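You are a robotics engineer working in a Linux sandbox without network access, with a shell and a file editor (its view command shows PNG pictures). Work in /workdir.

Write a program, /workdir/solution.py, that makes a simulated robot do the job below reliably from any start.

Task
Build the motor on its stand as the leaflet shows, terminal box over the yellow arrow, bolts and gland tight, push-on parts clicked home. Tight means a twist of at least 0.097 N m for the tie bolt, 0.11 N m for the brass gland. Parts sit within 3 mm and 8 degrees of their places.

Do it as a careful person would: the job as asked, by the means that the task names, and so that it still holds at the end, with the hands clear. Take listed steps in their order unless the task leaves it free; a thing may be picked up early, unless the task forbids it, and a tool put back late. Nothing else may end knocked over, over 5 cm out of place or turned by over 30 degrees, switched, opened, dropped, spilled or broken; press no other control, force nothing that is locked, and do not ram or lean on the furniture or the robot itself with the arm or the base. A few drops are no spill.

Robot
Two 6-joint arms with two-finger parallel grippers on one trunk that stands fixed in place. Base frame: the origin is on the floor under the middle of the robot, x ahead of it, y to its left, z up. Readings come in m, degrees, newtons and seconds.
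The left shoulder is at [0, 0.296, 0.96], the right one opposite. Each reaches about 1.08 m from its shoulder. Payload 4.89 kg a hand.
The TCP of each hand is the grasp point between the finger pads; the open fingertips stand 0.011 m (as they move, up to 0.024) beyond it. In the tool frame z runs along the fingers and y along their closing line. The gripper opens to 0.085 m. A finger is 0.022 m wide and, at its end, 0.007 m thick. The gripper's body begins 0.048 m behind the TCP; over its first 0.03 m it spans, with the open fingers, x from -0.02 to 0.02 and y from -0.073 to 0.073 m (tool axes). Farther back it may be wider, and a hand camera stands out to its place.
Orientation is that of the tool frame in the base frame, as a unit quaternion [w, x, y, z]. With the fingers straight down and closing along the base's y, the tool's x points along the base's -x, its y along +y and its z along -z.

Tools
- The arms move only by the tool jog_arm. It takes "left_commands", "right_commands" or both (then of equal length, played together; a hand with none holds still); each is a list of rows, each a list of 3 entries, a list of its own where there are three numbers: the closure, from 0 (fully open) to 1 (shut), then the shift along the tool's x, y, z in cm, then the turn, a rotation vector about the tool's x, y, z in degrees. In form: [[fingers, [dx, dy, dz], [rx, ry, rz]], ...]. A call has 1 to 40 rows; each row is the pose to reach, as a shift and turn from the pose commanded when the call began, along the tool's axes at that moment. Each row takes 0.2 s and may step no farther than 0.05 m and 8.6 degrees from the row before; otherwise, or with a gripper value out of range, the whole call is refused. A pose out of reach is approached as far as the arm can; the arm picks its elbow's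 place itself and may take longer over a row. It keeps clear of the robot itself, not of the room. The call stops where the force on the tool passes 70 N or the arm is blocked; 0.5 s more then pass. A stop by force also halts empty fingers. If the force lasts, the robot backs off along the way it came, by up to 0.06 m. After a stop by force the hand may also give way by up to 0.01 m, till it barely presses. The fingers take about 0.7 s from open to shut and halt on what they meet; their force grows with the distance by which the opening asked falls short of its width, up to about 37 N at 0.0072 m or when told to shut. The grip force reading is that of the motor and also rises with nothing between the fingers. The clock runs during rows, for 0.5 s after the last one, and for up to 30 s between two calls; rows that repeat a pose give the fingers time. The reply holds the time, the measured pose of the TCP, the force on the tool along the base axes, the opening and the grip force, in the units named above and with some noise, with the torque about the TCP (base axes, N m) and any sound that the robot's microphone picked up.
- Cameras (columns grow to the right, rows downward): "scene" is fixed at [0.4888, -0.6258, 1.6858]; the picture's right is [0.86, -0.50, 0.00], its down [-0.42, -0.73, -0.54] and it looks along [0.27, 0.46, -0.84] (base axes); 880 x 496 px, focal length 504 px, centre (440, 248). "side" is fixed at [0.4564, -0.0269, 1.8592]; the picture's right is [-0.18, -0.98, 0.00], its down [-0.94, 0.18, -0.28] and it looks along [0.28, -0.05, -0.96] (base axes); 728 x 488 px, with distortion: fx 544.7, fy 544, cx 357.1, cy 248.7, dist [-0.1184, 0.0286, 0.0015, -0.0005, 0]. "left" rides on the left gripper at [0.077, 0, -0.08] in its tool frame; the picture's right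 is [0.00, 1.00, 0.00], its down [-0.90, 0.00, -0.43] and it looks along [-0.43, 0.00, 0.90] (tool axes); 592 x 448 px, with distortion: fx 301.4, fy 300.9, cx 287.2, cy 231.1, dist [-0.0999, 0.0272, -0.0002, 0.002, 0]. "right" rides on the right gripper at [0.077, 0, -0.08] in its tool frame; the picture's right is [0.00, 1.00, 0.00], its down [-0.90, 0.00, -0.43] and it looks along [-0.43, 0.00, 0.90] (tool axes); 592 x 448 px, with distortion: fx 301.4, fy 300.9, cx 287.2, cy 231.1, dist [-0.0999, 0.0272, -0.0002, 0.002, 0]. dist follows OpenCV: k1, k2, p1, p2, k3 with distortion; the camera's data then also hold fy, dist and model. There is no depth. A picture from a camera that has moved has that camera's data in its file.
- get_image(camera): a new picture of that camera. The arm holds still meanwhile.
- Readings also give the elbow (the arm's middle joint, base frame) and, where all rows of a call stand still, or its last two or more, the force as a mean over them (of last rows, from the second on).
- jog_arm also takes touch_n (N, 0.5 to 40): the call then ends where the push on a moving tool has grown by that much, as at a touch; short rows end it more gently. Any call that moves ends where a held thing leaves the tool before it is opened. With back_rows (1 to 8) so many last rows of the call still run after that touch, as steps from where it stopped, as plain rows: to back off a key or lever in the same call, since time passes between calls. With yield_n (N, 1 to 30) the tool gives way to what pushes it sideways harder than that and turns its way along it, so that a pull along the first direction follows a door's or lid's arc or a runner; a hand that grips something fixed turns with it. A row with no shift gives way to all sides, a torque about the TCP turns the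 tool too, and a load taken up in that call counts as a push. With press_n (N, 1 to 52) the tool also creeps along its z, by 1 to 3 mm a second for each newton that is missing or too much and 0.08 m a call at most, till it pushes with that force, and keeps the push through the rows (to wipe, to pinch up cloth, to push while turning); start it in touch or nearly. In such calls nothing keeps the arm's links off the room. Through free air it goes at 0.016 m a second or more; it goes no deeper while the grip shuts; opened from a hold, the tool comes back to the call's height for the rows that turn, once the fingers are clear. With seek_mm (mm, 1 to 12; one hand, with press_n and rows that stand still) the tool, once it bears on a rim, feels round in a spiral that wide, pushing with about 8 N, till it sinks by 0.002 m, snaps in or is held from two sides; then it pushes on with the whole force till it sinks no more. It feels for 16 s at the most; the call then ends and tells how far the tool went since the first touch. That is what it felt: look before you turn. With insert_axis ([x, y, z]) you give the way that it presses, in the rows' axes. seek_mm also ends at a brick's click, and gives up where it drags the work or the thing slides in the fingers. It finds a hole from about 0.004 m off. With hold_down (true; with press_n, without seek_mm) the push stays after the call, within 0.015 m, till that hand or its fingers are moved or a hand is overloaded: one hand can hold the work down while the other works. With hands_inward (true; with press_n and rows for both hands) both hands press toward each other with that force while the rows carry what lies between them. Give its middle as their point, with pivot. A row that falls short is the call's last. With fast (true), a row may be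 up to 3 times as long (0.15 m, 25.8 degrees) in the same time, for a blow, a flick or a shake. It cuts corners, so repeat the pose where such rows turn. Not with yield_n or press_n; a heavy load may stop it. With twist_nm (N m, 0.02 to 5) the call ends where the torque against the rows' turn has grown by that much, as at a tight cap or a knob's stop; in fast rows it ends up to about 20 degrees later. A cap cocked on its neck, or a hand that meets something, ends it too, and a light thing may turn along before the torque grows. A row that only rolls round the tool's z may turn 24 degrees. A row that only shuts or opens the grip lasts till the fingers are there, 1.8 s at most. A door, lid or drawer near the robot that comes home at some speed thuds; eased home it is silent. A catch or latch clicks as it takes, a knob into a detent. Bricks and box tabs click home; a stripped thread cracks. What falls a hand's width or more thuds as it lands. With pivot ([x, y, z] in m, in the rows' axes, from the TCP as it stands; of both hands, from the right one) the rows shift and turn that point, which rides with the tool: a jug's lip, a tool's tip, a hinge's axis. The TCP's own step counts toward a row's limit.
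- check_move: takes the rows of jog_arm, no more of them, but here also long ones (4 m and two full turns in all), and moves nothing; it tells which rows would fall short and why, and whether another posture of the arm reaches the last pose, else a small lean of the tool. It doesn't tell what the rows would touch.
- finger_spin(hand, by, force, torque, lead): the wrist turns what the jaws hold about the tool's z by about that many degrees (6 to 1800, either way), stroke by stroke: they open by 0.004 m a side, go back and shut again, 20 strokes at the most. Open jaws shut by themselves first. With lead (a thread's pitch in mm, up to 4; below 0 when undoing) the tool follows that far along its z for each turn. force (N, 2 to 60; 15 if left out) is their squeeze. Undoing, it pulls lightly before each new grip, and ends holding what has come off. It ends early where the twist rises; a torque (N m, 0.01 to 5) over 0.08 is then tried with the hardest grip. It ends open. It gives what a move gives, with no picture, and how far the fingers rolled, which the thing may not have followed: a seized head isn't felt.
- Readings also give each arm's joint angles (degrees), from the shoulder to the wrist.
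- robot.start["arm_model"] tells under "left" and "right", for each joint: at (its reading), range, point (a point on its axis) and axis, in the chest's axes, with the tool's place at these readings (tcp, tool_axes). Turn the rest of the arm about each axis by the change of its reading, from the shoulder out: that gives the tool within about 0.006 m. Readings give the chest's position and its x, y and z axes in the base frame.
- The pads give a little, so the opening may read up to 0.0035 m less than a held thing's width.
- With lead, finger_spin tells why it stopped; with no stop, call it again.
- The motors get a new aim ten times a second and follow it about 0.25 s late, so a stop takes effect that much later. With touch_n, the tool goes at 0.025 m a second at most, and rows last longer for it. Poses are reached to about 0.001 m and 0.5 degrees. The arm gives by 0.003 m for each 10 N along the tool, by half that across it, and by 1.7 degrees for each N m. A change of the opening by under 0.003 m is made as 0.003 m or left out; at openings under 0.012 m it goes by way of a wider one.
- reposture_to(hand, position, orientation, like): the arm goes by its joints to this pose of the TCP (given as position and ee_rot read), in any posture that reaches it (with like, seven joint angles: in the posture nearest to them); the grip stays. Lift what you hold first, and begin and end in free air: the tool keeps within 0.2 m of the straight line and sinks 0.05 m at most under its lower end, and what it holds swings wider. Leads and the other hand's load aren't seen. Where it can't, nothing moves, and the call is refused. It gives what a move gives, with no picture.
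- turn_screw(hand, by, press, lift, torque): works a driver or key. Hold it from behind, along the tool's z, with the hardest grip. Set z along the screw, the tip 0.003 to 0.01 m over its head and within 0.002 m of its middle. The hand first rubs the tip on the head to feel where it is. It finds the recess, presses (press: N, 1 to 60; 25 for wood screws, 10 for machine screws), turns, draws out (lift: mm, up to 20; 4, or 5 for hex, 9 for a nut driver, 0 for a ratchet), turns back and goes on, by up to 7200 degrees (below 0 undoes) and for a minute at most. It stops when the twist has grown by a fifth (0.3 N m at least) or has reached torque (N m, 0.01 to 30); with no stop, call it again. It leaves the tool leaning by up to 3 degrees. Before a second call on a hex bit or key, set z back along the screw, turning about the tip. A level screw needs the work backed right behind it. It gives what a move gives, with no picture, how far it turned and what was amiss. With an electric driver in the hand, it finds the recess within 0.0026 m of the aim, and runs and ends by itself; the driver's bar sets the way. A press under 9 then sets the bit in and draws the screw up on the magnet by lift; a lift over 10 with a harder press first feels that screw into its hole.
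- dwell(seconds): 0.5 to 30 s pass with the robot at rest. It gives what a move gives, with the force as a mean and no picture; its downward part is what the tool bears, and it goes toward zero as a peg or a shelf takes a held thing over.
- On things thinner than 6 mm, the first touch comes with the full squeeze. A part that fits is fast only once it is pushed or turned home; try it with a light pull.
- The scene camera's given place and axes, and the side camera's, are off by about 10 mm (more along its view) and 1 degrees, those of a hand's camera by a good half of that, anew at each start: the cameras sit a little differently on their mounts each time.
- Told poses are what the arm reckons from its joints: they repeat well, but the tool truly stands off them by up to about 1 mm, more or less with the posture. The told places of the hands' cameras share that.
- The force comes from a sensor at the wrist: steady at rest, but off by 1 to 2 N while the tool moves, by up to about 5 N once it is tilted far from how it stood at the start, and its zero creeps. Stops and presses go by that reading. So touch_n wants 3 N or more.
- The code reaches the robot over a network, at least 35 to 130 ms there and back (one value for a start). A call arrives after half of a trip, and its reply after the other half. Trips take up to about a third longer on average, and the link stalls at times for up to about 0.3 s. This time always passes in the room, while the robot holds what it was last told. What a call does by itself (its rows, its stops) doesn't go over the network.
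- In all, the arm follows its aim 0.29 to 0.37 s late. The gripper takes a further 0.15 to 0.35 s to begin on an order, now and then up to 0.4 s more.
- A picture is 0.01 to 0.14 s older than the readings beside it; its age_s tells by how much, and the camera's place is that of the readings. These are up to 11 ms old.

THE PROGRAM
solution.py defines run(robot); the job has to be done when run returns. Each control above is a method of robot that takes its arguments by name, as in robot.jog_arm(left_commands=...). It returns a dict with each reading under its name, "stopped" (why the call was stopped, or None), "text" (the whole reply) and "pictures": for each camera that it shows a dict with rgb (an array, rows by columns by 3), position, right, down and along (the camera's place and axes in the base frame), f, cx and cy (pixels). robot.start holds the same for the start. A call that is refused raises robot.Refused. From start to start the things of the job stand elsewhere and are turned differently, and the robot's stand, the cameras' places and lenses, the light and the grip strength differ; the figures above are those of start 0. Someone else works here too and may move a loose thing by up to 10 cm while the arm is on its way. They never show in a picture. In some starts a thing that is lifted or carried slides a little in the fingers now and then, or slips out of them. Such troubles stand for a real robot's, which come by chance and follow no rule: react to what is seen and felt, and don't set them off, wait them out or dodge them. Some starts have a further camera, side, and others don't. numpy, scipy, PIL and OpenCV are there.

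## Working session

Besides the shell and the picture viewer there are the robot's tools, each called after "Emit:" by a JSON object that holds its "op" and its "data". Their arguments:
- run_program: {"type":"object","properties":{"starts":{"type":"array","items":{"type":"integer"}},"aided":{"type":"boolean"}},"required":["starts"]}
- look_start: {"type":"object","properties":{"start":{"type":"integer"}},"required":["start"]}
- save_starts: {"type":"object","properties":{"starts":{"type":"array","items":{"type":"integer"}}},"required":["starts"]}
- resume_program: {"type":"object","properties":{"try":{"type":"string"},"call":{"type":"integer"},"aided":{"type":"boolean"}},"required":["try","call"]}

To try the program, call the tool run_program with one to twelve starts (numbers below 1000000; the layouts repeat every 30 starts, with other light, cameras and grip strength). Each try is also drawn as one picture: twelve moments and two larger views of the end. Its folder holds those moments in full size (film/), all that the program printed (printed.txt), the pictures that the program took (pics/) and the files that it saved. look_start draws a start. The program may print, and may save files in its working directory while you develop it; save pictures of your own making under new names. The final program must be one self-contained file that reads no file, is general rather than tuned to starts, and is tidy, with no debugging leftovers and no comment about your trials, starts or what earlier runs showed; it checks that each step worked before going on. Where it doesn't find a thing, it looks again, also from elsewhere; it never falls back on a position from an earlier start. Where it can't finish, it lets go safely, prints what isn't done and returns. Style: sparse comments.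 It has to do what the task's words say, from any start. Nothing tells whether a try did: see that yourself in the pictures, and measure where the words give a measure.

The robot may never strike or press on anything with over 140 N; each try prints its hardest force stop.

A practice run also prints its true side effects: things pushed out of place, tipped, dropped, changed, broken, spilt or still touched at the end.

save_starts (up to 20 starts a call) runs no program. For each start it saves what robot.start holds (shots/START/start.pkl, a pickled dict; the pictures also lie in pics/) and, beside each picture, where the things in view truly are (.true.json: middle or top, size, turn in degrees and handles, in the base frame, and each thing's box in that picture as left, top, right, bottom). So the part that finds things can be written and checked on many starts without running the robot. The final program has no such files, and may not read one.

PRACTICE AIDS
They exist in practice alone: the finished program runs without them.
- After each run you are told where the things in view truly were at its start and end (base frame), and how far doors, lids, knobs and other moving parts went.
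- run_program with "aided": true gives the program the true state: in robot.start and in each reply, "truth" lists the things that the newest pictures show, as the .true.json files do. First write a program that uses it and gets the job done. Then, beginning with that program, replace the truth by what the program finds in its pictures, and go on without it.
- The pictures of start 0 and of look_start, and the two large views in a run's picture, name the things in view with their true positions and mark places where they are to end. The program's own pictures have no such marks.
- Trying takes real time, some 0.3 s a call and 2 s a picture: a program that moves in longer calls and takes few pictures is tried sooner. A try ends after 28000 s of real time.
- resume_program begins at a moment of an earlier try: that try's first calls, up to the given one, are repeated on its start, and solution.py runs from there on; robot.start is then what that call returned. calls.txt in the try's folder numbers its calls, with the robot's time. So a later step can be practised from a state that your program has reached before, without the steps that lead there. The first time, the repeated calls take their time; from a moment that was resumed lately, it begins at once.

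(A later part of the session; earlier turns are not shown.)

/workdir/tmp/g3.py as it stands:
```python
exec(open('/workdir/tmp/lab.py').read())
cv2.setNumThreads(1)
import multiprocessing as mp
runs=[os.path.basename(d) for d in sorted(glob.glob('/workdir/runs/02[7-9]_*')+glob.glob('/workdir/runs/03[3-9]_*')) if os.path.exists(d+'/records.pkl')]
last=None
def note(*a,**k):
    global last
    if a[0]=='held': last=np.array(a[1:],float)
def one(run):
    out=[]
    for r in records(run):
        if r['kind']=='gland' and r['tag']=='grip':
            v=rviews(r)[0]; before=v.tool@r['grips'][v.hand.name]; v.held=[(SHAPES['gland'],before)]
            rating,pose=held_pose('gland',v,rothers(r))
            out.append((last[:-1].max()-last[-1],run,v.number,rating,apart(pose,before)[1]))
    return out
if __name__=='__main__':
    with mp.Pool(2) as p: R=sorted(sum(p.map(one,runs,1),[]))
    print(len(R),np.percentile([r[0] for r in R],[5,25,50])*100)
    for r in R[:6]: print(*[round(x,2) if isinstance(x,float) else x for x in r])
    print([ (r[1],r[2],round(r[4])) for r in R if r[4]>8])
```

```bash
cd /workdir; for d in 024_start17 024_start2 026_start11 021_start9; do echo == $d; grep -E "heard|# push|# touch" runs/$d/log.txt | sed -E 's/  +/ /g; s/, .insert_axis.: \[[^]]*\]//' | cut -c1-150 | head -40; done
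```

```text
== 024_start17
 # touch flange 34.35
 # push 12 34.25 False est-true [ 0.5 -1.3 0. ] tilt 0.0/0 yaw 90.3/-180.0 true [820. 150. 770.] [35. 55.]
 # push 24 34.25 False est-true [ 0.5 -1.3 0. ] tilt 0.0/0 yaw 90.3/-180.0 true [820. 150. 770.] [35. 55.]
 # push 36 34.35 False est-true [ 0.5 -1.3 0. ] tilt 0.0/0 yaw 90.3/-180.0 true [820. 150. 770.] [35. 55.]
 # push 46 34.25 False est-true [ 0.5 -1.3 0. ] tilt 0.0/0 yaw 90.3/-180.0 true [820. 150. 770.] [35. 55.]
 # touch bearing 46.93
 # push 12 46.93 False est-true [ 0.4 -1.2 -0.4] tilt 0.0/0 yaw -14.7/-71.0 true [820. 150. 778.] [48. 58.]
 # push 24 46.93 False est-true [ 0.4 -1.2 -0.4] tilt 0.0/0 yaw -14.7/-71.0 true [820. 150. 778.] [48. 58.]
 # push 36 46.83 False est-true [ 0.4 -1.2 -0.4] tilt 0.0/0 yaw -14.7/-71.0 true [820. 150. 778.] [48. 58.]
 # push 46 46.83 False est-true [ 0.4 -1.2 -0.4] tilt 0.0/0 yaw -14.7/-71.0 true [820. 150. 778.] [48. 58.]
 # touch second bearing 122.03
 # push 12 122.03 False est-true [-0.2 -0.7 -0.4] tilt 0.0/0 yaw -14.4/-29.0 true [821. 150. 853.] [123. 133.]
 # push 24 122.03 False est-true [-0.2 -0.7 -0.4] tilt 0.0/0 yaw -14.4/-29.0 true [821. 150. 853.] [123. 133.]
 # push 36 121.94 False est-true [-0.2 -0.7 -0.4] tilt 0.0/0 yaw -14.4/-29.0 true [821. 150. 853.] [123. 133.]
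 # push 46 122.04 False est-true [-0.2 -0.7 -0.4] tilt 0.0/1 yaw -14.4/-29.0 true [821. 150. 853.] [123. 133.]
 # touch washer 132.63
 # push 12 132.63 False est-true [-0.3 -0.7 -0.4] tilt 0.0/0 yaw -14.4/-74.0 true [821. 150. 860.] [133. 137.]
 # push 24 132.54 False est-true [-0.3 -0.7 -0.4] tilt 0.0/0 yaw -14.4/-74.0 true [821. 150. 860.] [133. 137.]
 # push 36 132.54 False est-true [-0.3 -0.7 -0.4] tilt 0.0/0 yaw -14.4/-74.0 true [821. 150. 860.] [133. 137.]
 # push 46 132.44 False est-true [-0.3 -0.7 -0.4] tilt 0.0/0 yaw -14.4/-74.0 true [821. 150. 860.] [133. 137.]
 # touch shield 117.78
 # push 12 117.68 False est-true [ 0.7 -0.5 -0.2] tilt 0.0/0 yaw -0.7/-1.0 true [820. 150. 856.] [118. 144.]
 # push 24 117.68 False est-true [ 0.7 -0.5 -0.2] tilt 0.0/0 yaw -0.7/-1.0 true [820. 150. 856.] [118. 144.]
 # push 36 117.68 False est-true [ 0.7 -0.5 -0.2] tilt 0.0/0 yaw -0.7/-1.0 true [820. 150. 856.] [118. 144.]
 # push 46 117.68 False est-true [ 0.7 -0.5 -0.2] tilt 0.0/0 yaw -0.7/-1.0 true [820. 150. 856.] [118. 144.]
 # touch capacitor 49.96
 # push 12 49.96 False est-true [ 0.1 -0.7 -4. ] tilt 0.0/0 yaw -89.4/-32.0 true [820. 224. 804.] [ 51. 107.]
 # push 24 49.86 False est-true [ 0.1 -0.7 -4. ] tilt 0.0/0 yaw -89.4/-32.0 true [820. 224. 804.] [ 51. 107.]
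 # push 36 49.86 False est-true [ 0.1 -0.7 -4. ] tilt 0.0/0 yaw -89.4/-32.0 true [820. 224. 804.] [ 51. 107.]
 # push 46 49.86 False est-true [ 0.1 -0.7 -4. ] tilt 0.0/0 yaw -89.4/-32.0 true [820. 224. 804.] [ 51. 107.]
 # touch block 67.56
 # push 12 67.56 False est-true [ 1.1 -1. 0.1] tilt 0.0/0 yaw 89.8/-90.0 true [739. 150. 811.] [ 69. 103.]
 # push 24 67.46 False est-true [ 1.1 -1. 0.1] tilt 0.0/0 yaw 89.8/-90.0 true [739. 150. 811.] [ 69. 103.]
 # push 36 67.46 False est-true [ 1.1 -1. 0.1] tilt 0.0/0 yaw 89.8/-91.0 true [739. 150. 811.] [ 69. 103.]
 # push 46 67.36 False est-true [ 1.1 -1. 0.1] tilt 0.0/0 yaw 89.8/-90.0 true [739. 150. 811.] [ 69. 103.]
== 024_start2
 # touch flange 34.62
 # push 12 34.42 False est-true [-0.3 -1. 0. ] tilt 0.0/0 yaw 90.5/0.0 true [870. 50. 770.] [35. 55.]
 # push 24 34.71 False est-true [-0.3 -1. 0. ] tilt 0.0/0 yaw 90.5/0.0 true [870. 50. 770.] [35. 55.]
 # push 36 34.61 False est-true [-0.3 -1. 0. ] tilt 0.0/0 yaw 90.5/0.0 true [870. 50. 770.] [35. 55.]
 # push 46 34.51 False est-true [-0.3 -1. 0. ] tilt 0.0/0 yaw 90.5/0.0 true [870. 50. 770.] [35. 55.]
 # touch bearing 47.51
 # push 12 47.41 False est-true [-0.3 -1. -0.4] tilt 0.0/0 yaw -14.5/-75.0 true [870. 50. 778.] [48. 58.]
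 # push 24 47.3 False est-true [-0.3 -1. -0.4] tilt 0.0/0 yaw -14.5/-75.0 true [870. 50. 778.] [48. 58.]
 # push 36 47.2 False est-true [-0.3 -1. -0.4] tilt 0.0/0 yaw -14.5/-75.0 true [870. 50. 778.] [48. 58.]
 # push 46 47.2 False est-true [-0.3 -1. -0.4] tilt 0.0/0 yaw -14.5/-75.0 true [870. 50. 778.] [48. 58.]
 # touch second bearing 122.41
 # push 12 122.31 False est-true [-0.1 -0.2 -0.4] tilt 0.0/0 yaw -14.6/-44.0 true [870. 49. 853.] [123. 133.]
 # push 24 122.19 False est-true [-0.1 -0.2 -0.4] tilt 0.0/0 yaw -14.6/-44.0 true [870. 49. 853.] [123. 133.]
 # push 36 122.19 False est-true [-1.1 -0.2 -0.4] tilt 0.0/0 yaw -14.6/-44.0 true [871. 49. 853.] [123. 133.]
 # push 46 122.17 False est-true [-1.1 -0.2 -0.4] tilt 0.0/0 yaw -14.6/-44.0 true [871. 49. 853.] [123. 133.]
 # touch washer 132.91
 # push 12 132.9 False est-true [-0.1 0.2 -0.4] tilt 0.0/0 yaw -14.6/-74.0 true [870. 49. 860.] [133. 137.]
 # push 24 132.79 False est-true [-1.1 0.2 -0.4] tilt 0.0/0 yaw -14.6/-74.0 true [871. 49. 860.] [133. 137.]
 # push 36 132.68 False est-true [-1.1 0.2 -0.4] tilt 0.0/0 yaw -14.6/-74.0 true [871. 49. 860.] [133. 137.]
 # push 46 132.57 False est-true [-1.1 0.2 -0.4] tilt 0.0/0 yaw -14.6/-74.0 true [871. 49. 860.] [133. 137.]
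 # touch shield 118.06
 # push 12 118.05 False est-true [-0.1 -0.2 -0.2] tilt 0.0/0 yaw 0.7/-179.0 true [870. 49. 856.] [118. 144.]
 # push 24 117.94 False est-true [-0.1 -0.2 -0.2] tilt 0.0/0 yaw 0.7/-179.0 true [870. 49. 856.] [118. 144.]
 # push 36 117.84 False est-true [-0.1 -0.2 -0.2] tilt 0.0/0 yaw 0.7/-179.0 true [870. 49. 856.] [118. 144.]
 # push 46 117.83 False est-true [-0.1 -0.2 -0.2] tilt 0.0/0 yaw 0.7/-179.0 true [870. 49. 856.] [118. 144.]
== 026_start11
 # touch lid 87.06
716 2209s jog_arm l 8 {'press_n': 12} p [739.4 99.7 857.9] F [-2.2 0.3 12.1] o 0.0 g 27 heard: snap
 # push 12 85.86 True est-true [0.5 0.1 0. ] tilt 0.0/0 yaw 89.8/-90.0 true [739. 100. 823.] [ 87. 109.]
 # push 24 85.66 True est-true [0.5 0.1 0. ] tilt 0.0/0 yaw 89.8/-90.0 true [739. 100. 823.] [ 87. 109.]
 # push 36 85.56 True est-true [0.5 0.1 0. ] tilt 0.0/0 yaw 89.8/-90.0 true [739. 100. 823.] [ 87. 109.]
 # push 46 85.46 True est-true [0.5 0.1 0. ] tilt 0.0/0 yaw 89.8/-90.0 true [739. 100. 823.] [ 87. 109.]
 # touch seal 143.09
 # push 12 142.99 False est-true [0.1 0.1 0. ] tilt 0.0/0 yaw -15.2/-74.0 true [820. 100. 873.] [144. 152.]
 # push 24 142.89 False est-true [0.1 0.1 0. ] tilt 0.0/0 yaw -15.2/-74.0 true [820. 100. 873.] [144. 152.]
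 # push 36 142.79 False est-true [0.1 0.1 0. ] tilt 0.0/0 yaw -15.2/-74.0 true [820. 100. 873.] [144. 152.]
 # push 46 142.69 False est-true [0.1 0.1 0. ] tilt 0.0/0 yaw -15.2/-74.0 true [820. 100. 873.] [144. 152.]
 # touch fan 151.99
 # push 12 151.89 False no truth
808 2399s jog_arm l 8 {'press_n': 24} p [820.5 99.8 928. ] F [ 0.4 -0.4 24.7] o 14.4 g 1 heard: snap
 # push 24 150.8 True no truth
 # push 36 150.8 True no truth
 # push 46 151.0 True no truth
 # touch collar 179.29
 # push 12 178.99 False no truth
847 2469s jog_arm l 8 {'press_n': 24} p [820.9 99.5 935.7] F [-0.1 -0.3 23.8] o 13.9 g 1 heard: snap
 # push 24 177.49 True no truth
 # push 36 177.39 True no truth
 # push 46 177.4 True no truth
 # touch cowl 126.81
 # push 12 126.63 False no truth
885 2544s jog_arm l 8 {'press_n': 24} p [824.3 98.5 963.3] F [-0.8 -2.4 24.5] o 0.0 g 27 heard: snap
 # push 24 125.53 True no truth
 # push 36 125.52 True no truth
 # push 46 125.41 True no truth
== 021_start9
792 1852s jog_arm l 8 {'press_n': 30} p [820.1 99.2 962.4] F [-3.3 0.5 31. ] o 0.0 g 29 heard: snap
```

```bash
cd /workdir && ./final.sh && python tmp/lint.py; wc -l solution.py; ls; ls tmp | head -80; cat final.sh
```

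```text
2003 solution.py
unused eye in contours
2003 solution.py
__pycache__
build.sh
dev
final.sh
lg.sh
nt.sh
pics
runs
shots
solution.py
src
src_old
src_prev
start0
tmp
tr.sh
a.png
a1.png
a2.png
b.png
b1.py
c.png
c1.py
c2.py
c3.py
c4.py
c5.py
c6.py
c7.py
c8.py
c9.py
cal.py
d1.py
d2.py
d3.py
d4.py
dr.sh
e.py
e1.py
e2.py
e3.py
e4.py
e5.py
e6.py
ed.py
f1.py
f2.py
f2_151_113.pk
f2_151_119.pk
f2_151_67.pk
f2_151_76.pk
f2_153_52.pk
f2_153_61.pk
f2_153_62.pk
f2_153_87.pk
f2_154_100.pk
f2_154_112.pk
f2_154_153.pk
f2_154_31.pk
f2_154_46.pk
f2_154_53.pk
f2_158_102.pk
f2_158_115.pk
f2_158_126.pk
f2_158_152.pk
f2_158_59.pk
f2_158_62.pk
f2_158_89.pk
f2_160_46.pk
f2_160_56.pk
f2_160_57.pk
f2_162_105.pk
f2_162_135.pk
f2_162_147.pk
f2_162_150.pk
f2_162_151.pk
f2_162_154.pk
f2_162_28.pk
f2_162_34.pk
f2_162_50.pk
f2_162_87.pk
f2_163_125.pk
f2_163_126.pk
f2_163_130.pk
f2_163_140.pk
f2_163_141.pk
f2_163_36.pk
f2_163_88.pk
f3.py
f4.py
f5.py
flt.py
found0.pk
found1.pk
found10.pk
found11.pk
#!/bin/bash
cd /workdir; cat src/*.py | grep -v -E '^\s*note\(' > solution.py; python -m py_compile solution.py && wc -l solution.py
```

```bash
cd /workdir && sed -n 1,420p solution.py
```

```text
"""Builds the small motor on its stand in the order of the leaflet.

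The hands' cameras are calibrated and the parts are found by fitting solid models of them to pictures. Each part is then
carried to its place, by way of the bench where it needs another grip, felt in, checked, and tightened or pushed home.
"""
import collections
import functools
import itertools
import operator

import cv2
import numpy as np
from scipy.optimize import least_squares
from scipy.spatial.transform import Rotation

MM = 0.001
X, Y, Z = np.eye(3)
first = operator.itemgetter(0)


class Trouble(Exception):
    """A step did not go as planned."""


# ---------------------------------------------------------------- poses

def turn(axis, degrees):
    return cv2.Rodrigues(np.asarray(axis, float) * np.radians(degrees))[0]


def frame(position=(0, 0, 0), rotation=None):
    pose = np.eye(4)
    pose[:3, 3] = position
    if rotation is not None:
        pose[:3, :3] = rotation
    return pose


def inverse(pose):
    return frame(-pose[:3, :3].T @ pose[:3, 3], pose[:3, :3].T)


def carry(pose, points):
    return np.asarray(points) @ pose[:3, :3].T + pose[:3, 3]


def shifted(pose, by):
    return frame(pose[:3, 3] + by, pose[:3, :3])


def nudged(pose, step, pivot):
    """The pose turned by the rotation vector step[3:] about pivot and moved by step[:3]."""
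    rotation = cv2.Rodrigues(np.array(step[3:], float))[0]
    return frame(pivot + step[:3] - rotation @ pivot, rotation) @ pose


def swung(pose, axis, degrees, pivot):
    return nudged(pose, np.r_[0, 0, 0, np.radians(degrees) * unit(axis)], pivot)


def rotvec(rotation):
    return Rotation.from_matrix(rotation).as_rotvec()


def between(a, b, share):
    rotation = cv2.Rodrigues(share * rotvec(b[:3, :3] @ a[:3, :3].T))[0] @ a[:3, :3]
    return frame(a[:3, 3] + share * (b[:3, 3] - a[:3, 3]), rotation)


def apart(a, b):
    """Distance and angle (degrees) between two poses."""
    return norm(a[:3, 3] - b[:3, 3]), np.degrees(norm(rotvec(a[:3, :3].T @ b[:3, :3])))


def norm(v):
    return np.linalg.norm(v, axis=-1)


def unit(v):
    v = np.asarray(v, float)
    return v / np.maximum(norm(v), 1e-12)[..., None]


def angle(a, b):
    return np.degrees(np.arccos(np.clip(unit(a) @ unit(b), -1, 1)))


def heading(v):
    return np.degrees(np.arctan2(v[1], v[0]))


def wrapped(degrees, period=360):
    return (degrees + period / 2) % period - period / 2


def polar(radius, degrees):
    return radius * np.array([np.cos(np.radians(degrees)), np.sin(np.radians(degrees))])


# ---------------------------------------------------------------- solids (given in mm)

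SKIN = 0.4 * MM
# Brightness, red and blue as logarithms against the bench top's colour, then how much each of them varies.
PAINTS = {
    'bench': (-0.05, 0, 0, 0.25, 0.05, 0.05), 'grey': (0.15, 0.16, 0.16, 0.22, 0.04, 0.04),
    'iron': (-0.1, 0.23, 0.09, 0.3, 0.04, 0.04), 'steel': (0, 0.13, 0.13, 0.5, 0.07, 0.07),
    'white': (0.5, 0.19, 0.11, 0.17, 0.045, 0.05), 'dark': (-0.65, 0.17, 0.16, 0.25, 0.05, 0.06),
    'blue': (-0.2, -0.1, 0.42, 0.5, 0.22, 0.13), 'green': (-0.05, -0.38, -0.22, 0.3, 0.1, 0.07),
    'red': (0, 0.8, 0.02, 0.3, 0.2, 0.1), 'orange': (0.1, 0.6, -0.33, 0.3, 0.15, 0.14),
    'brass': (0.25, 0.24, -0.22, 0.35, 0.07, 0.13),
}
PAINT_NAMES = list(PAINTS)


def segment(a, b):
    """Points and tangents along a straight edge, each standing for about 2 mm of it."""
    a, b = np.array(a, float), np.array(b, float)
    count = max(1, round(norm(b - a) / 2))
    points = a + (np.arange(count)[:, None] + 0.5) / count * (b - a)
    return np.hstack([points * MM, np.tile(unit(b - a), (count, 1))])


def outline(corners, z):
    return np.vstack([segment((*a, z), (*b, z)) for a, b in zip(corners, np.roll(corners, -1, 0))])


def circle(radius, z, at=(0, 0)):
    a = np.linspace(0, 2 * np.pi, max(12, round(np.pi * radius)), endpoint=False)
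    c, s = np.cos(a), np.sin(a)
    return np.c_[(at[0] + radius * c) * MM, (at[1] + radius * s) * MM, 0 * a + z * MM, -s, c, 0 * a]


def rectangle(x0, x1, y0, y1):
    return np.array([(x0, y0), (x1, y0), (x1, y1), (x0, y1)], float)


def hexagon(flats, at=(0, 0)):
    return np.array([polar(flats / np.sqrt(3), 60 * k) for k in range(6)]) + at


def turned(corners, degrees):
    return np.asarray(corners, float) @ turn(Z, degrees)[:2, :2].T


def slab(start, step, low, high):
    step = np.where(np.abs(step) < 1e-9, 1e-9, step)
    a, b = (low - start) / step, (high - start) / step
    return np.maximum(np.minimum(a, b), 0), np.minimum(np.maximum(a, b), 1)


def corner_distance(side, end):
    return np.hypot(np.maximum(side, 0), np.maximum(end, 0)) + np.minimum(np.maximum(side, end), 0)


class Round:
    """A cylinder or tube along z. Of its edges, 't' is the top, 'b' the bottom, 'i' the bore, 's' the sides."""

    def __init__(self, radius, z0, z1, bore=0, at=(0, 0), edges='tbis', paint='steel'):
        self.radius, self.z0, self.z1, self.bore = radius * MM, z0 * MM, z1 * MM, bore * MM
        self.at, self.paint = np.array(at) * MM, paint
        rims = (('t', radius, z1), ('b', radius, z0), ('i', bore, z1))
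        self.lines = [circle(r, z, at) for key, r, z in rims if key in edges and r]
        self.side = segment((0, 0, z0), (0, 0, z1)) if 's' in edges else None
        self.hull = np.array([(*(polar(radius, a) + at), z) for a in range(0, 360, 15) for z in (z0, z1)]) * MM

    def contours(self, eye):
        towards = eye[:2] - self.at
        if self.side is None or norm(towards) < 1.05 * self.radius:
            return []
        half = np.degrees(np.arccos(self.radius / norm(towards)))
        return [self.side + np.r_[self.at + polar(self.radius, heading(towards) + sign * half), 0, 0, 0, 0]
                for sign in (-1, 1)]

    def distance(self, points):
        rho = np.hypot(points[..., 0] - self.at[0], points[..., 1] - self.at[1])
        side = np.maximum(rho - self.radius, self.bore - rho) if self.bore else rho - self.radius
        return corner_distance(side, np.maximum(self.z0 - points[..., 2], points[..., 2] - self.z1))

    def hides(self, eye, points):
        step, start = points - eye, eye[:2] - self.at
        a = step[:, 0] ** 2 + step[:, 1] ** 2 + 1e-12
        middle = -(step[:, :2] @ start) / a

        def half(radius):
            return np.sqrt(np.maximum(middle ** 2 - (start @ start - radius ** 2) / a, 0))

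        enter, leave = slab(eye[2], step[:, 2], self.z0 + SKIN, self.z1 - SKIN)
        outer = half(self.radius - SKIN)
        enter, leave = np.maximum(enter, middle - outer), np.minimum(leave, middle + outer)
        if not self.bore:
            return enter < leave
        inner = half(self.bore + SKIN)
        return (enter < leave) & ((enter < middle - inner) | (leave > middle + inner))

    def surface(self, spacing):
        """Points with outward normals."""
        rows = []
        heights = np.linspace(self.z0, self.z1, int((self.z1 - self.z0) / spacing) + 2)
        radii = np.linspace(self.bore, self.radius, int((self.radius - self.bore) / spacing) + 2)
        rings = [(self.radius, z, 1, 0) for z in heights]
        rings += [(r, z, 0, up) for r in (radii[1:] + radii[:-1]) / 2 for z, up in ((self.z0, -1), (self.z1, 1))]
        for r, z, out, up in rings:
            a = np.linspace(0, 2 * np.pi, max(6, int(2 * np.pi * r / spacing)), endpoint=False)
            c, s = np.cos(a), np.sin(a)
            rows.append(np.c_[self.at[0] + r * c, self.at[1] + r * s, 0 * a + z, out * c, out * s, 0 * a + up])
        return np.vstack(rows)


class Prism:
    """A convex outline (anticlockwise) raised along z; edges as for Round."""

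    def __init__(self, corners, z0, z1, edges='tbs', paint='steel'):
        corners = np.array(corners, float)
        self.corners, self.z0, self.z1, self.paint = corners * MM, z0 * MM, z1 * MM, paint
        along = unit(np.roll(corners, -1, 0) - corners)
        self.normals = np.c_[along[:, 1], -along[:, 0]]
        self.offsets = (self.normals * self.corners).sum(1)
        self.hull = np.array([(*corner, z) for corner in corners for z in (z0, z1)]) * MM
        self.lines = [outline(corners, z) for key, z in (('t', z1), ('b', z0)) if key in edges]
        if 's' in edges:
            self.lines += [segment((*c, z0), (*c, z1)) for c in corners]

    def contours(self, eye):
        return []

    def distance(self, points):
        side = (points[..., :2] @ self.normals.T - self.offsets).max(-1)
        return corner_distance(side, np.maximum(self.z0 - points[..., 2], points[..., 2] - self.z1))

    def hides(self, eye, points):
        step = points - eye
        enter, leave = slab(eye[2], step[:, 2], self.z0 + SKIN, self.z1 - SKIN)
        a, b = slab(self.normals @ eye[:2], step[:, :2] @ self.normals.T, -10.0, self.offsets - SKIN)
        return np.maximum(enter, a.max(1)) < np.minimum(leave, b.min(1))

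    def surface(self, spacing):
        rows = []
        heights = np.linspace(self.z0, self.z1, int((self.z1 - self.z0) / spacing) + 2)
        for a, b, normal in zip(self.corners, np.roll(self.corners, -1, 0), self.normals):
            line = np.linspace(a, b, int(norm(b - a) / spacing) + 1, endpoint=False)
            rows += [np.c_[line, np.tile((z, *normal, 0), (len(line), 1))] for z in heights]
        low, high = self.corners.min(0), self.corners.max(0)
        grid = np.meshgrid(*(np.linspace(a, b, int((b - a) / spacing) + 3)[1:-1] for a, b in zip(low, high)))
        grid = np.dstack(grid).reshape(-1, 2)
        grid = grid[(grid @ self.normals.T < self.offsets).all(1)]
        rows += [np.c_[grid, np.tile((z, 0, 0, up), (len(grid), 1))] for z, up in ((self.z0, -1), (self.z1, 1))]
        return np.vstack(rows)


class Shape:
    """Solids and further visible lines of one rigid thing."""

    def __init__(self, solids, lines=(), spacing=4 * MM):
        self.solids = solids
        self.lines = [line for solid in solids for line in solid.lines] + list(lines)
        skins = [solid.surface(spacing) for solid in solids]
        paints = np.concatenate([[PAINT_NAMES.index(solid.paint)] * len(skin) for solid, skin in zip(solids, skins)])
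        skin = np.vstack(skins)
        outside = self.distance(skin[:, :3] + 0.5 * MM * skin[:, 3:]) > -0.1 * MM
        self.points, self.normals, self.paints = skin[outside, :3], skin[outside, 3:], paints[outside]
        self.middle = (self.points.min(0) + self.points.max(0)) / 2
        self.reach = norm(self.points - self.middle).max()

    def dense(self):
        return np.vstack([solid.surface(1.3 * MM)[:, :3] for solid in self.solids])

    def distance(self, points):
        return np.min([solid.distance(points) for solid in self.solids], 0)

    def hides(self, eye, points):
        return np.any([solid.hides(eye, points) for solid in self.solids], 0)

    def edges(self, eye):
        return self.lines + [line for solid in self.solids for line in solid.contours(eye)]


# ---------------------------------------------------------------- the parts, each upright with its foot at z = 0

QUARTERS = (0, 90, 180, 270)
EARS = [polar(50, 45 + a) for a in QUARTERS]
BOX, BOSS, CUP = (0, -80), (40, -80), (-74, 0)
RACK = [(91, 34.5 - 48 * k) for k in range(4)]
PEGS = {'bearing': (-94, 112), 'second bearing': (-94, 52), 'washer': (-94, -8), 'seal': (-94, -63), 'collar': (35, 30)}
HOLDER = (75.5, 104.2)


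def stator_shape():
    fins = [a + b for a in QUARTERS for b in (-28, -17, -5.6, 5.6, 17, 28)]
    comb = [(38, -21), (47.5, -25.5), (53.5, -6), (53.5, 6), (47.5, 25.5), (38, 21)]
    rim = np.vstack([circle(43, 80), circle(39.6, 80)])
    rim = rim[np.abs(wrapped(np.degrees(np.arctan2(rim[:, 1], rim[:, 0])) - 45, 90)) > 6]
    lines = [rim, np.vstack([segment((*polar(44, a), 77), (*polar(53.5, a), 77)) for a in fins])]
    lines += [circle(32.5, 76), outline(rectangle(-16.5, 16.5, -12, 12) + BOX, 48)]
    solids = [Round(43, 0, 80, 39.6, edges='', paint='blue'), Round(39.6, 10, 66, 23, edges='', paint='dark'),
              Round(33, 66, 76, 26, edges='', paint='orange'),
              Prism(rectangle(-22, 22, -18, 18) + BOX, 0, 43, paint='blue'),
              Prism(rectangle(-18.5, 18.5, -14.5, 14.5) + BOX, 43, 48, edges='t', paint='blue'),
              Prism(rectangle(-12, 12, -63, -53), 0, 36, edges='', paint='blue'),
              Round(11.5, 0, 49, 8.3, BOSS, paint='blue'), Round(17.3, 2, 33.5, 15.5, CUP, paint='dark')]
    solids += [Prism(turned(comb, a), 3, 77, edges='', paint='blue') for a in QUARTERS]
    return Shape(solids, lines)


def shield_shape():
    ear = [(38, -14), (58, -6), (58, 6), (38, 14)]
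    edge = [(43, -13), (58, -6), (58, 6), (43, 13)] + [polar(45, a) for a in (30, 45, 60)]
    solids = [Round(45, 0, 12, edges='', paint='blue'), Round(21, 12, 25.5, 6.5, edges='tis', paint='blue')]
    solids += [Prism(turned(ear, 45 + a), 0, 12, edges='', paint='blue') for a in QUARTERS]
    lines = [outline(np.vstack([turned(edge, 45 + a) for a in QUARTERS]), 12)]
    return Shape(solids, lines + [circle(3.5, 12, at) for at in EARS])


def fan_shape():
    blades = [Prism(turned(rectangle(12, 41, -0.7, 0.7), 40 * k), 2, 14, edges='', paint='white') for k in range(9)]
    hub = Round(12, 2, 27, 5.8, edges='tis', paint='white')
    return Shape([Round(42, 0, 2, edges='t', paint='white'), hub, *blades])


def ring_shape(radius, height, bore, paint):
    return Shape([Round(radius, 0, height, bore, paint=paint)], (), 2.5 * MM)


SHAPES = {
    'stand': Shape(
        [Prism(rectangle(-74.5, 74.5, -74.5, 74.5), 0, 10, edges='t', paint='iron'),
         Prism([(0, -74), (12, -60.5), (-12, -60.5)], 9.5, 10.2, edges='t', paint='brass'),
         Round(58, 10, 35, 25, edges='tis', paint='iron')]
        + [Round(3.2, 35, 42, at=(x, 0), edges='s') for x in (-50, 50)]
        + [Round(5, 10, 14, at=(x, y), edges='t') for x in (-65, 65) for y in (-65, 65)], (), 8 * MM),
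    'tray': Shape(
        [Prism(rectangle(-128, 120, -150, 147), 0, 10, edges='t', paint='grey'), Round(20, 10, 55, 6.4, HOLDER),
         Prism(rectangle(79, 103, -128, 48), 10, 50)]
        + [Round(6, 10, 22, at=at, edges='') for at in PEGS.values()],
        [circle(4.2, 50, at) for at in RACK], 8 * MM),
    'flange': Shape(
        [Round(60, 0, 8, edges='t', paint='blue'), Round(21, 8, 20, 16.5, edges='tis', paint='blue'),
         Round(39.5, 8, 12, 36.5, edges='ti', paint='blue')]
        + [Round(5.1, 8, 16.6, 3, at, edges='ts', paint='blue') for at in EARS],
        [circle(4, 8, polar(50, a)) for a in QUARTERS] + [circle(8, 12.6)]),
    'bearing': Shape([Round(16, 0, 10, 13.5), Round(13.5, 0, 10, 8.3, edges='i', paint='red'),
                      Round(8.3, 0, 10, 5.9, edges='i')], (), 2.5 * MM),
    'stator': stator_shape(),
    'rotor': Shape([Round(4.2, 0, 20, edges='bs'), Round(5.5, 20, 48, edges='s'), Round(20.8, 48, 96.5, edges='tb'),
                    Round(21.7, 53, 91.6), Round(7.9, 96.5, 109.5, edges='ts'), Round(5.5, 109.5, 173.6, edges='s'),
                    Round(4.6, 173.6, 175, edges='t')]),
    'washer': ring_shape(15, 4, 6, 'dark'),
    'shield': shield_shape(),
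    'bolt': Shape([Round(2.6, 0, 85, edges='bs'), Prism(hexagon(12.8), 85, 99)], (), 3 * MM),
    'capacitor': Shape([Round(15, 0, 36, edges='tbs', paint='white'), Round(15, 36, 48, edges='ts', paint='dark'),
                        Round(15, 48, 56, edges='ts', paint='white')]),
    'block': Shape(
        [Prism(rectangle(-16, 16, -11, 11), 0, 34, paint='orange')]
        + [Round(2.5, 33.5, 34.3, at=(x, y), edges='t', paint='brass') for x in (-10, 0, 10) for y in (-5, 5)],
        (), 3 * MM),
    'gland': Shape([Round(7.4, 0, 7.7, edges='bs', paint='brass'), Prism(hexagon(19.8), 7.7, 21, paint='brass'),
                    Round(9, 21, 27.1, edges='ts', paint='brass'), Round(6, 27, 30.2, edges='t', paint='brass'),
                    Round(4, 29.5, 30.3, edges='t', paint='dark')], (), 2.5 * MM),
    'lid': Shape([Prism(rectangle(-22, 22, -18, 18), 0, 22, paint='dark')],
                 [outline(rectangle(-19, 19, -15, 15), 0)], 3 * MM),
    'seal': ring_shape(11, 8, 6, 'green'),
    'fan': fan_shape(),
    'collar': ring_shape(9.3, 8, 5.8, 'red'),
    'cowl': Shape([Round(61, 0, 66, edges='tbs', paint='blue'), Round(56, 66, 71.5, edges='t', paint='blue'),
                   Round(16.6, 71.5, 87, edges='ts', paint='blue')],
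                  [circle(r, 71.5) for r in (32, 34.5, 48.7)], 6 * MM),
}

# The turn about its axis after which a thing is the same again (0: round), and the ways in which it may lie.
UP, OVER, SIDE, END = np.eye(3), turn(X, 180), turn(X, 90), turn(Y, 90)
PERIODS = {'stand': 360, 'tray': 360, 'stator': 360, 'flange': 90, 'shield': 90, 'block': 180, 'lid': 180,
           'gland': 60, 'bolt': 60}
RESTS = {'rotor': (UP, SIDE), 'bolt': (turn(X, 87.4),), 'capacitor': (UP, SIDE, OVER), 'gland': (UP, SIDE),
         'block': (UP, SIDE, END, OVER), 'lid': (UP, SIDE, END), 'seal': (UP, SIDE), 'collar': (UP, SIDE)}
RINGS = ('bearing', 'washer', 'seal', 'collar')
LEVEL = ('stand', 'tray', 'stator', 'flange', 'shield', 'cowl')
# The solid by which each kind is best spotted.
CORES = {kind: shape.solids[{'stator': 2, 'bearing': 1, 'rotor': 2, 'gland': 1, 'bolt': 1}.get(kind, 0)]
         for kind, shape in SHAPES.items()}
CORES['capacitor'] = Round(15, 0, 56, paint='white')

# ---------------------------------------------------------------- the hand

MOUNT = frame((0.0769, 0, -0.08), turn(Y, -25.45) @ np.c_[Y, -X, Z])
SIDEWAYS = frame(rotation=np.c_[Y, Z, X])


def tip_depth(opening):
    """How far the fingertips stand beyond the TCP."""
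    return (np.sqrt(57.15 ** 2 - (opening / MM / 2 - 4.9) ** 2) - 31.9) * MM


@functools.cache
def hand_solids(width):
    """Both fingers, opened to that many mm, and the body: outlines in the tool's (y, z), raised along its x."""
    y, z = width / 2, tip_depth(width * MM) / MM
    finger = [(rectangle(y, y + 7, z - 37, z), 11), (rectangle(y + 7, y + 12.5, z - 37, z - 6.5), 8),
              ([(y + 1, z - 37), (6, -72), (20, -76), (y + 14, z - 37)], 19),
              ([(y + 10, z - 37), (y / 4 + 46, 1.3 * z - 104), (y / 4 + 60, 1.3 * z - 102), (y + 30, z - 43)], 15)]
    fingers = []
    for corners, half in finger:
        corners = np.array(corners, float)
        fingers += [Prism(corners, -half, half, edges=''), Prism(corners[::-1] * (-1, 1), -half, half, edges='')]
    body = [Prism([(-42, -100), (42, -100), (42, -78), (22, -48), (-22, -48), (-42, -78)], -20, 20, edges=''),
            Prism(rectangle(-34, 34, -190, -99), -38, 38, edges=''),
            Prism(rectangle(-16, 16, -122, -82), -58, -30, edges=''),
            Prism(rectangle(-17, 17, -118, -80), 62, 101, edges='')]
    return fingers, body


@functools.cache
def hand_points(width):
    """Points on the fingers' ends and on the rest of the hand, in the tool's frame."""
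    fingers, body = hand_solids(width)
    return [carry(SIDEWAYS, Shape(solids, (), spacing).points).astype(np.float32)
            for solids, spacing in ((fingers[:4], 4.5 * MM), (fingers[4:] + body, 13 * MM))]


# ---------------------------------------------------------------- pictures
```

```bash
cd /workdir && cat tmp/lab.py | head -60; (timeout 300 python tmp/g3.py 2>&1 | tail -15)
```

```text
def note(*a,**k): pass
import sys,glob,pickle,time,json,os
for f in sorted(glob.glob('/workdir/src/*.py')):
    if os.path.basename(f)<os.environ.get('UPTO','99'): exec(compile(open(f).read(),f,'exec'))
np.set_printoptions(precision=1,suppress=True,linewidth=160)
TZ=0.725
class H: pass
def oldview(run,name,cache={}):
    p=pickle.load(open(f'{run}/{name}.pkl','rb'))
    h=H(); x=pickle.load(open(run+'/cal.pk','rb'))[p['hand']]; h.eye=frame(x[:3],Rotation.from_rotvec(x[3:]).as_matrix()); h.name=p['hand']
    return View(p,h,p['open'])
def overlay(view,items,scale=3,size=None,others=()):
    allp=[]
    for shape,pose in items:
        allp.append(edge_marks(shape,pose,view,others)[1])
    P=np.vstack(allp)
    if len(P)==0: return np.zeros((size or 50,size or 50,3),np.uint8)
    c=(P.min(0)+P.max(0))/2; h=(P.max(0)-P.min(0)).max()/2+8
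    if size: scale=size/(2*h)
    n=int(round(2*h*scale)); M=np.array([[-scale,0,scale*(c[0]+h)],[0,-scale,scale*(c[1]+h)]])
    im=cv2.warpAffine(view.rgb[...,::-1].copy(),M,(n,n),flags=cv2.INTER_CUBIC)
    im=(255*(im/255.)**0.75).astype(np.uint8)
    for P,col in zip(allp,itertools.cycle([(0,0,255),(255,0,255),(0,255,255)])):
        for q in P@M[:,:2].T+M[:,2]: cv2.circle(im,(int(q[0]*8),int(q[1]*8)),7,col,-1,cv2.LINE_AA,3)
    return im
def sheet(ims,cols,out):
    h=max(i.shape[0] for i in ims);w=max(i.shape[1] for i in ims)
    ims=[np.pad(i,((0,h-i.shape[0]),(0,w-i.shape[1]),(0,0))) for i in ims]
    while len(ims)%cols: ims.append(np.zeros_like(ims[0]))
    cv2.imwrite(out,np.vstack([np.hstack(ims[i:i+cols]) for i in range(0,len(ims),cols)]))
def dims(shape,items,span=5):
    """per line: fitted outward, z, x, y offsets (mm)"""
    out=[]
    lines=list(shape.lines)
    for li,line in enumerate(lines):
        c=(line[:,:3].min(0)+line[:,:3].max(0))/2
        A=[];E=[];W=[]
        for pose,view in items:
            eye=carry(inverse(pose),view.pose[:3,3])
            class S: pass
            s=S(); s.edges=lambda e:[line]; s.hides=shape.hides
            pts,pix,nor,sl,w=edge_marks(s,pose,view)
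            if len(pts)<2: continue
            loc=carry(inverse(pose),pts); sl=sl@pose[:3,:3]
            idx=np.argmin(norm(loc[:,None]-line[None,:,:3]),1); t=line[idx,3:]
            outw=np.cross(t,Z)
            off=np.arange(-span,span+.1,0.5)
            e,h=edge_peaks(view.edge_strength(pix[:,None]+off[:,None]*nor[:,None],nor[:,None]),off*0.5); e=e*2
            A.append(np.c_[(sl*outw).sum(1),sl[:,2],sl[:,0],sl[:,1]]*MM);E.append(e);W.append(w*h/(h+6))
        if not A: continue
        A=np.vstack(A);E=np.concatenate(E);W=np.concatenate(W);x=np.zeros(4)
        for it in range(10):
            t=W/(1+((E-A@x)/0.7)**2); x=np.linalg.solve((A.T*t)@A+np.eye(4)*0.5,(A.T*t)@E)
        if abs(line[0,5])<0.5: print(f'  line {li} c={np.round(c/MM,1)} half={np.round((line[:,:2].max(0)-c[:2])/MM,1)} out {x[0]:+.2f} z {x[1]:+.2f} xy {x[2]:+.2f} {x[3]:+.2f} q {t.sum()/len(t):.2f}')
def up(x,y,z,yaw=0): return frame((x,y,z),turn(Z,yaw))
class Bot: pass
def survey(n,cal=True):
    f=sorted(glob.glob(f'/workdir/runs/*_start{n}/survey.pkl'))[-1]
    d=pickle.load(open(f,'rb')); b=Bot(); b.start=d['start']
    hands={k:Hand(b,k) for k in('left','right')}; views=[]; truth={}
122 [ 9.  27.5 36. ]
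0.05 027_start120 128 1.05 0.12
0.09 027_start122 117 1.18 0.45
0.09 034_start1023 171 1.16 0.18
0.09 034_start1027 108 1.16 0.08
0.09 028_start162 180 1.11 1.03
0.09 034_start1020 119 1.08 0.45
[]
```

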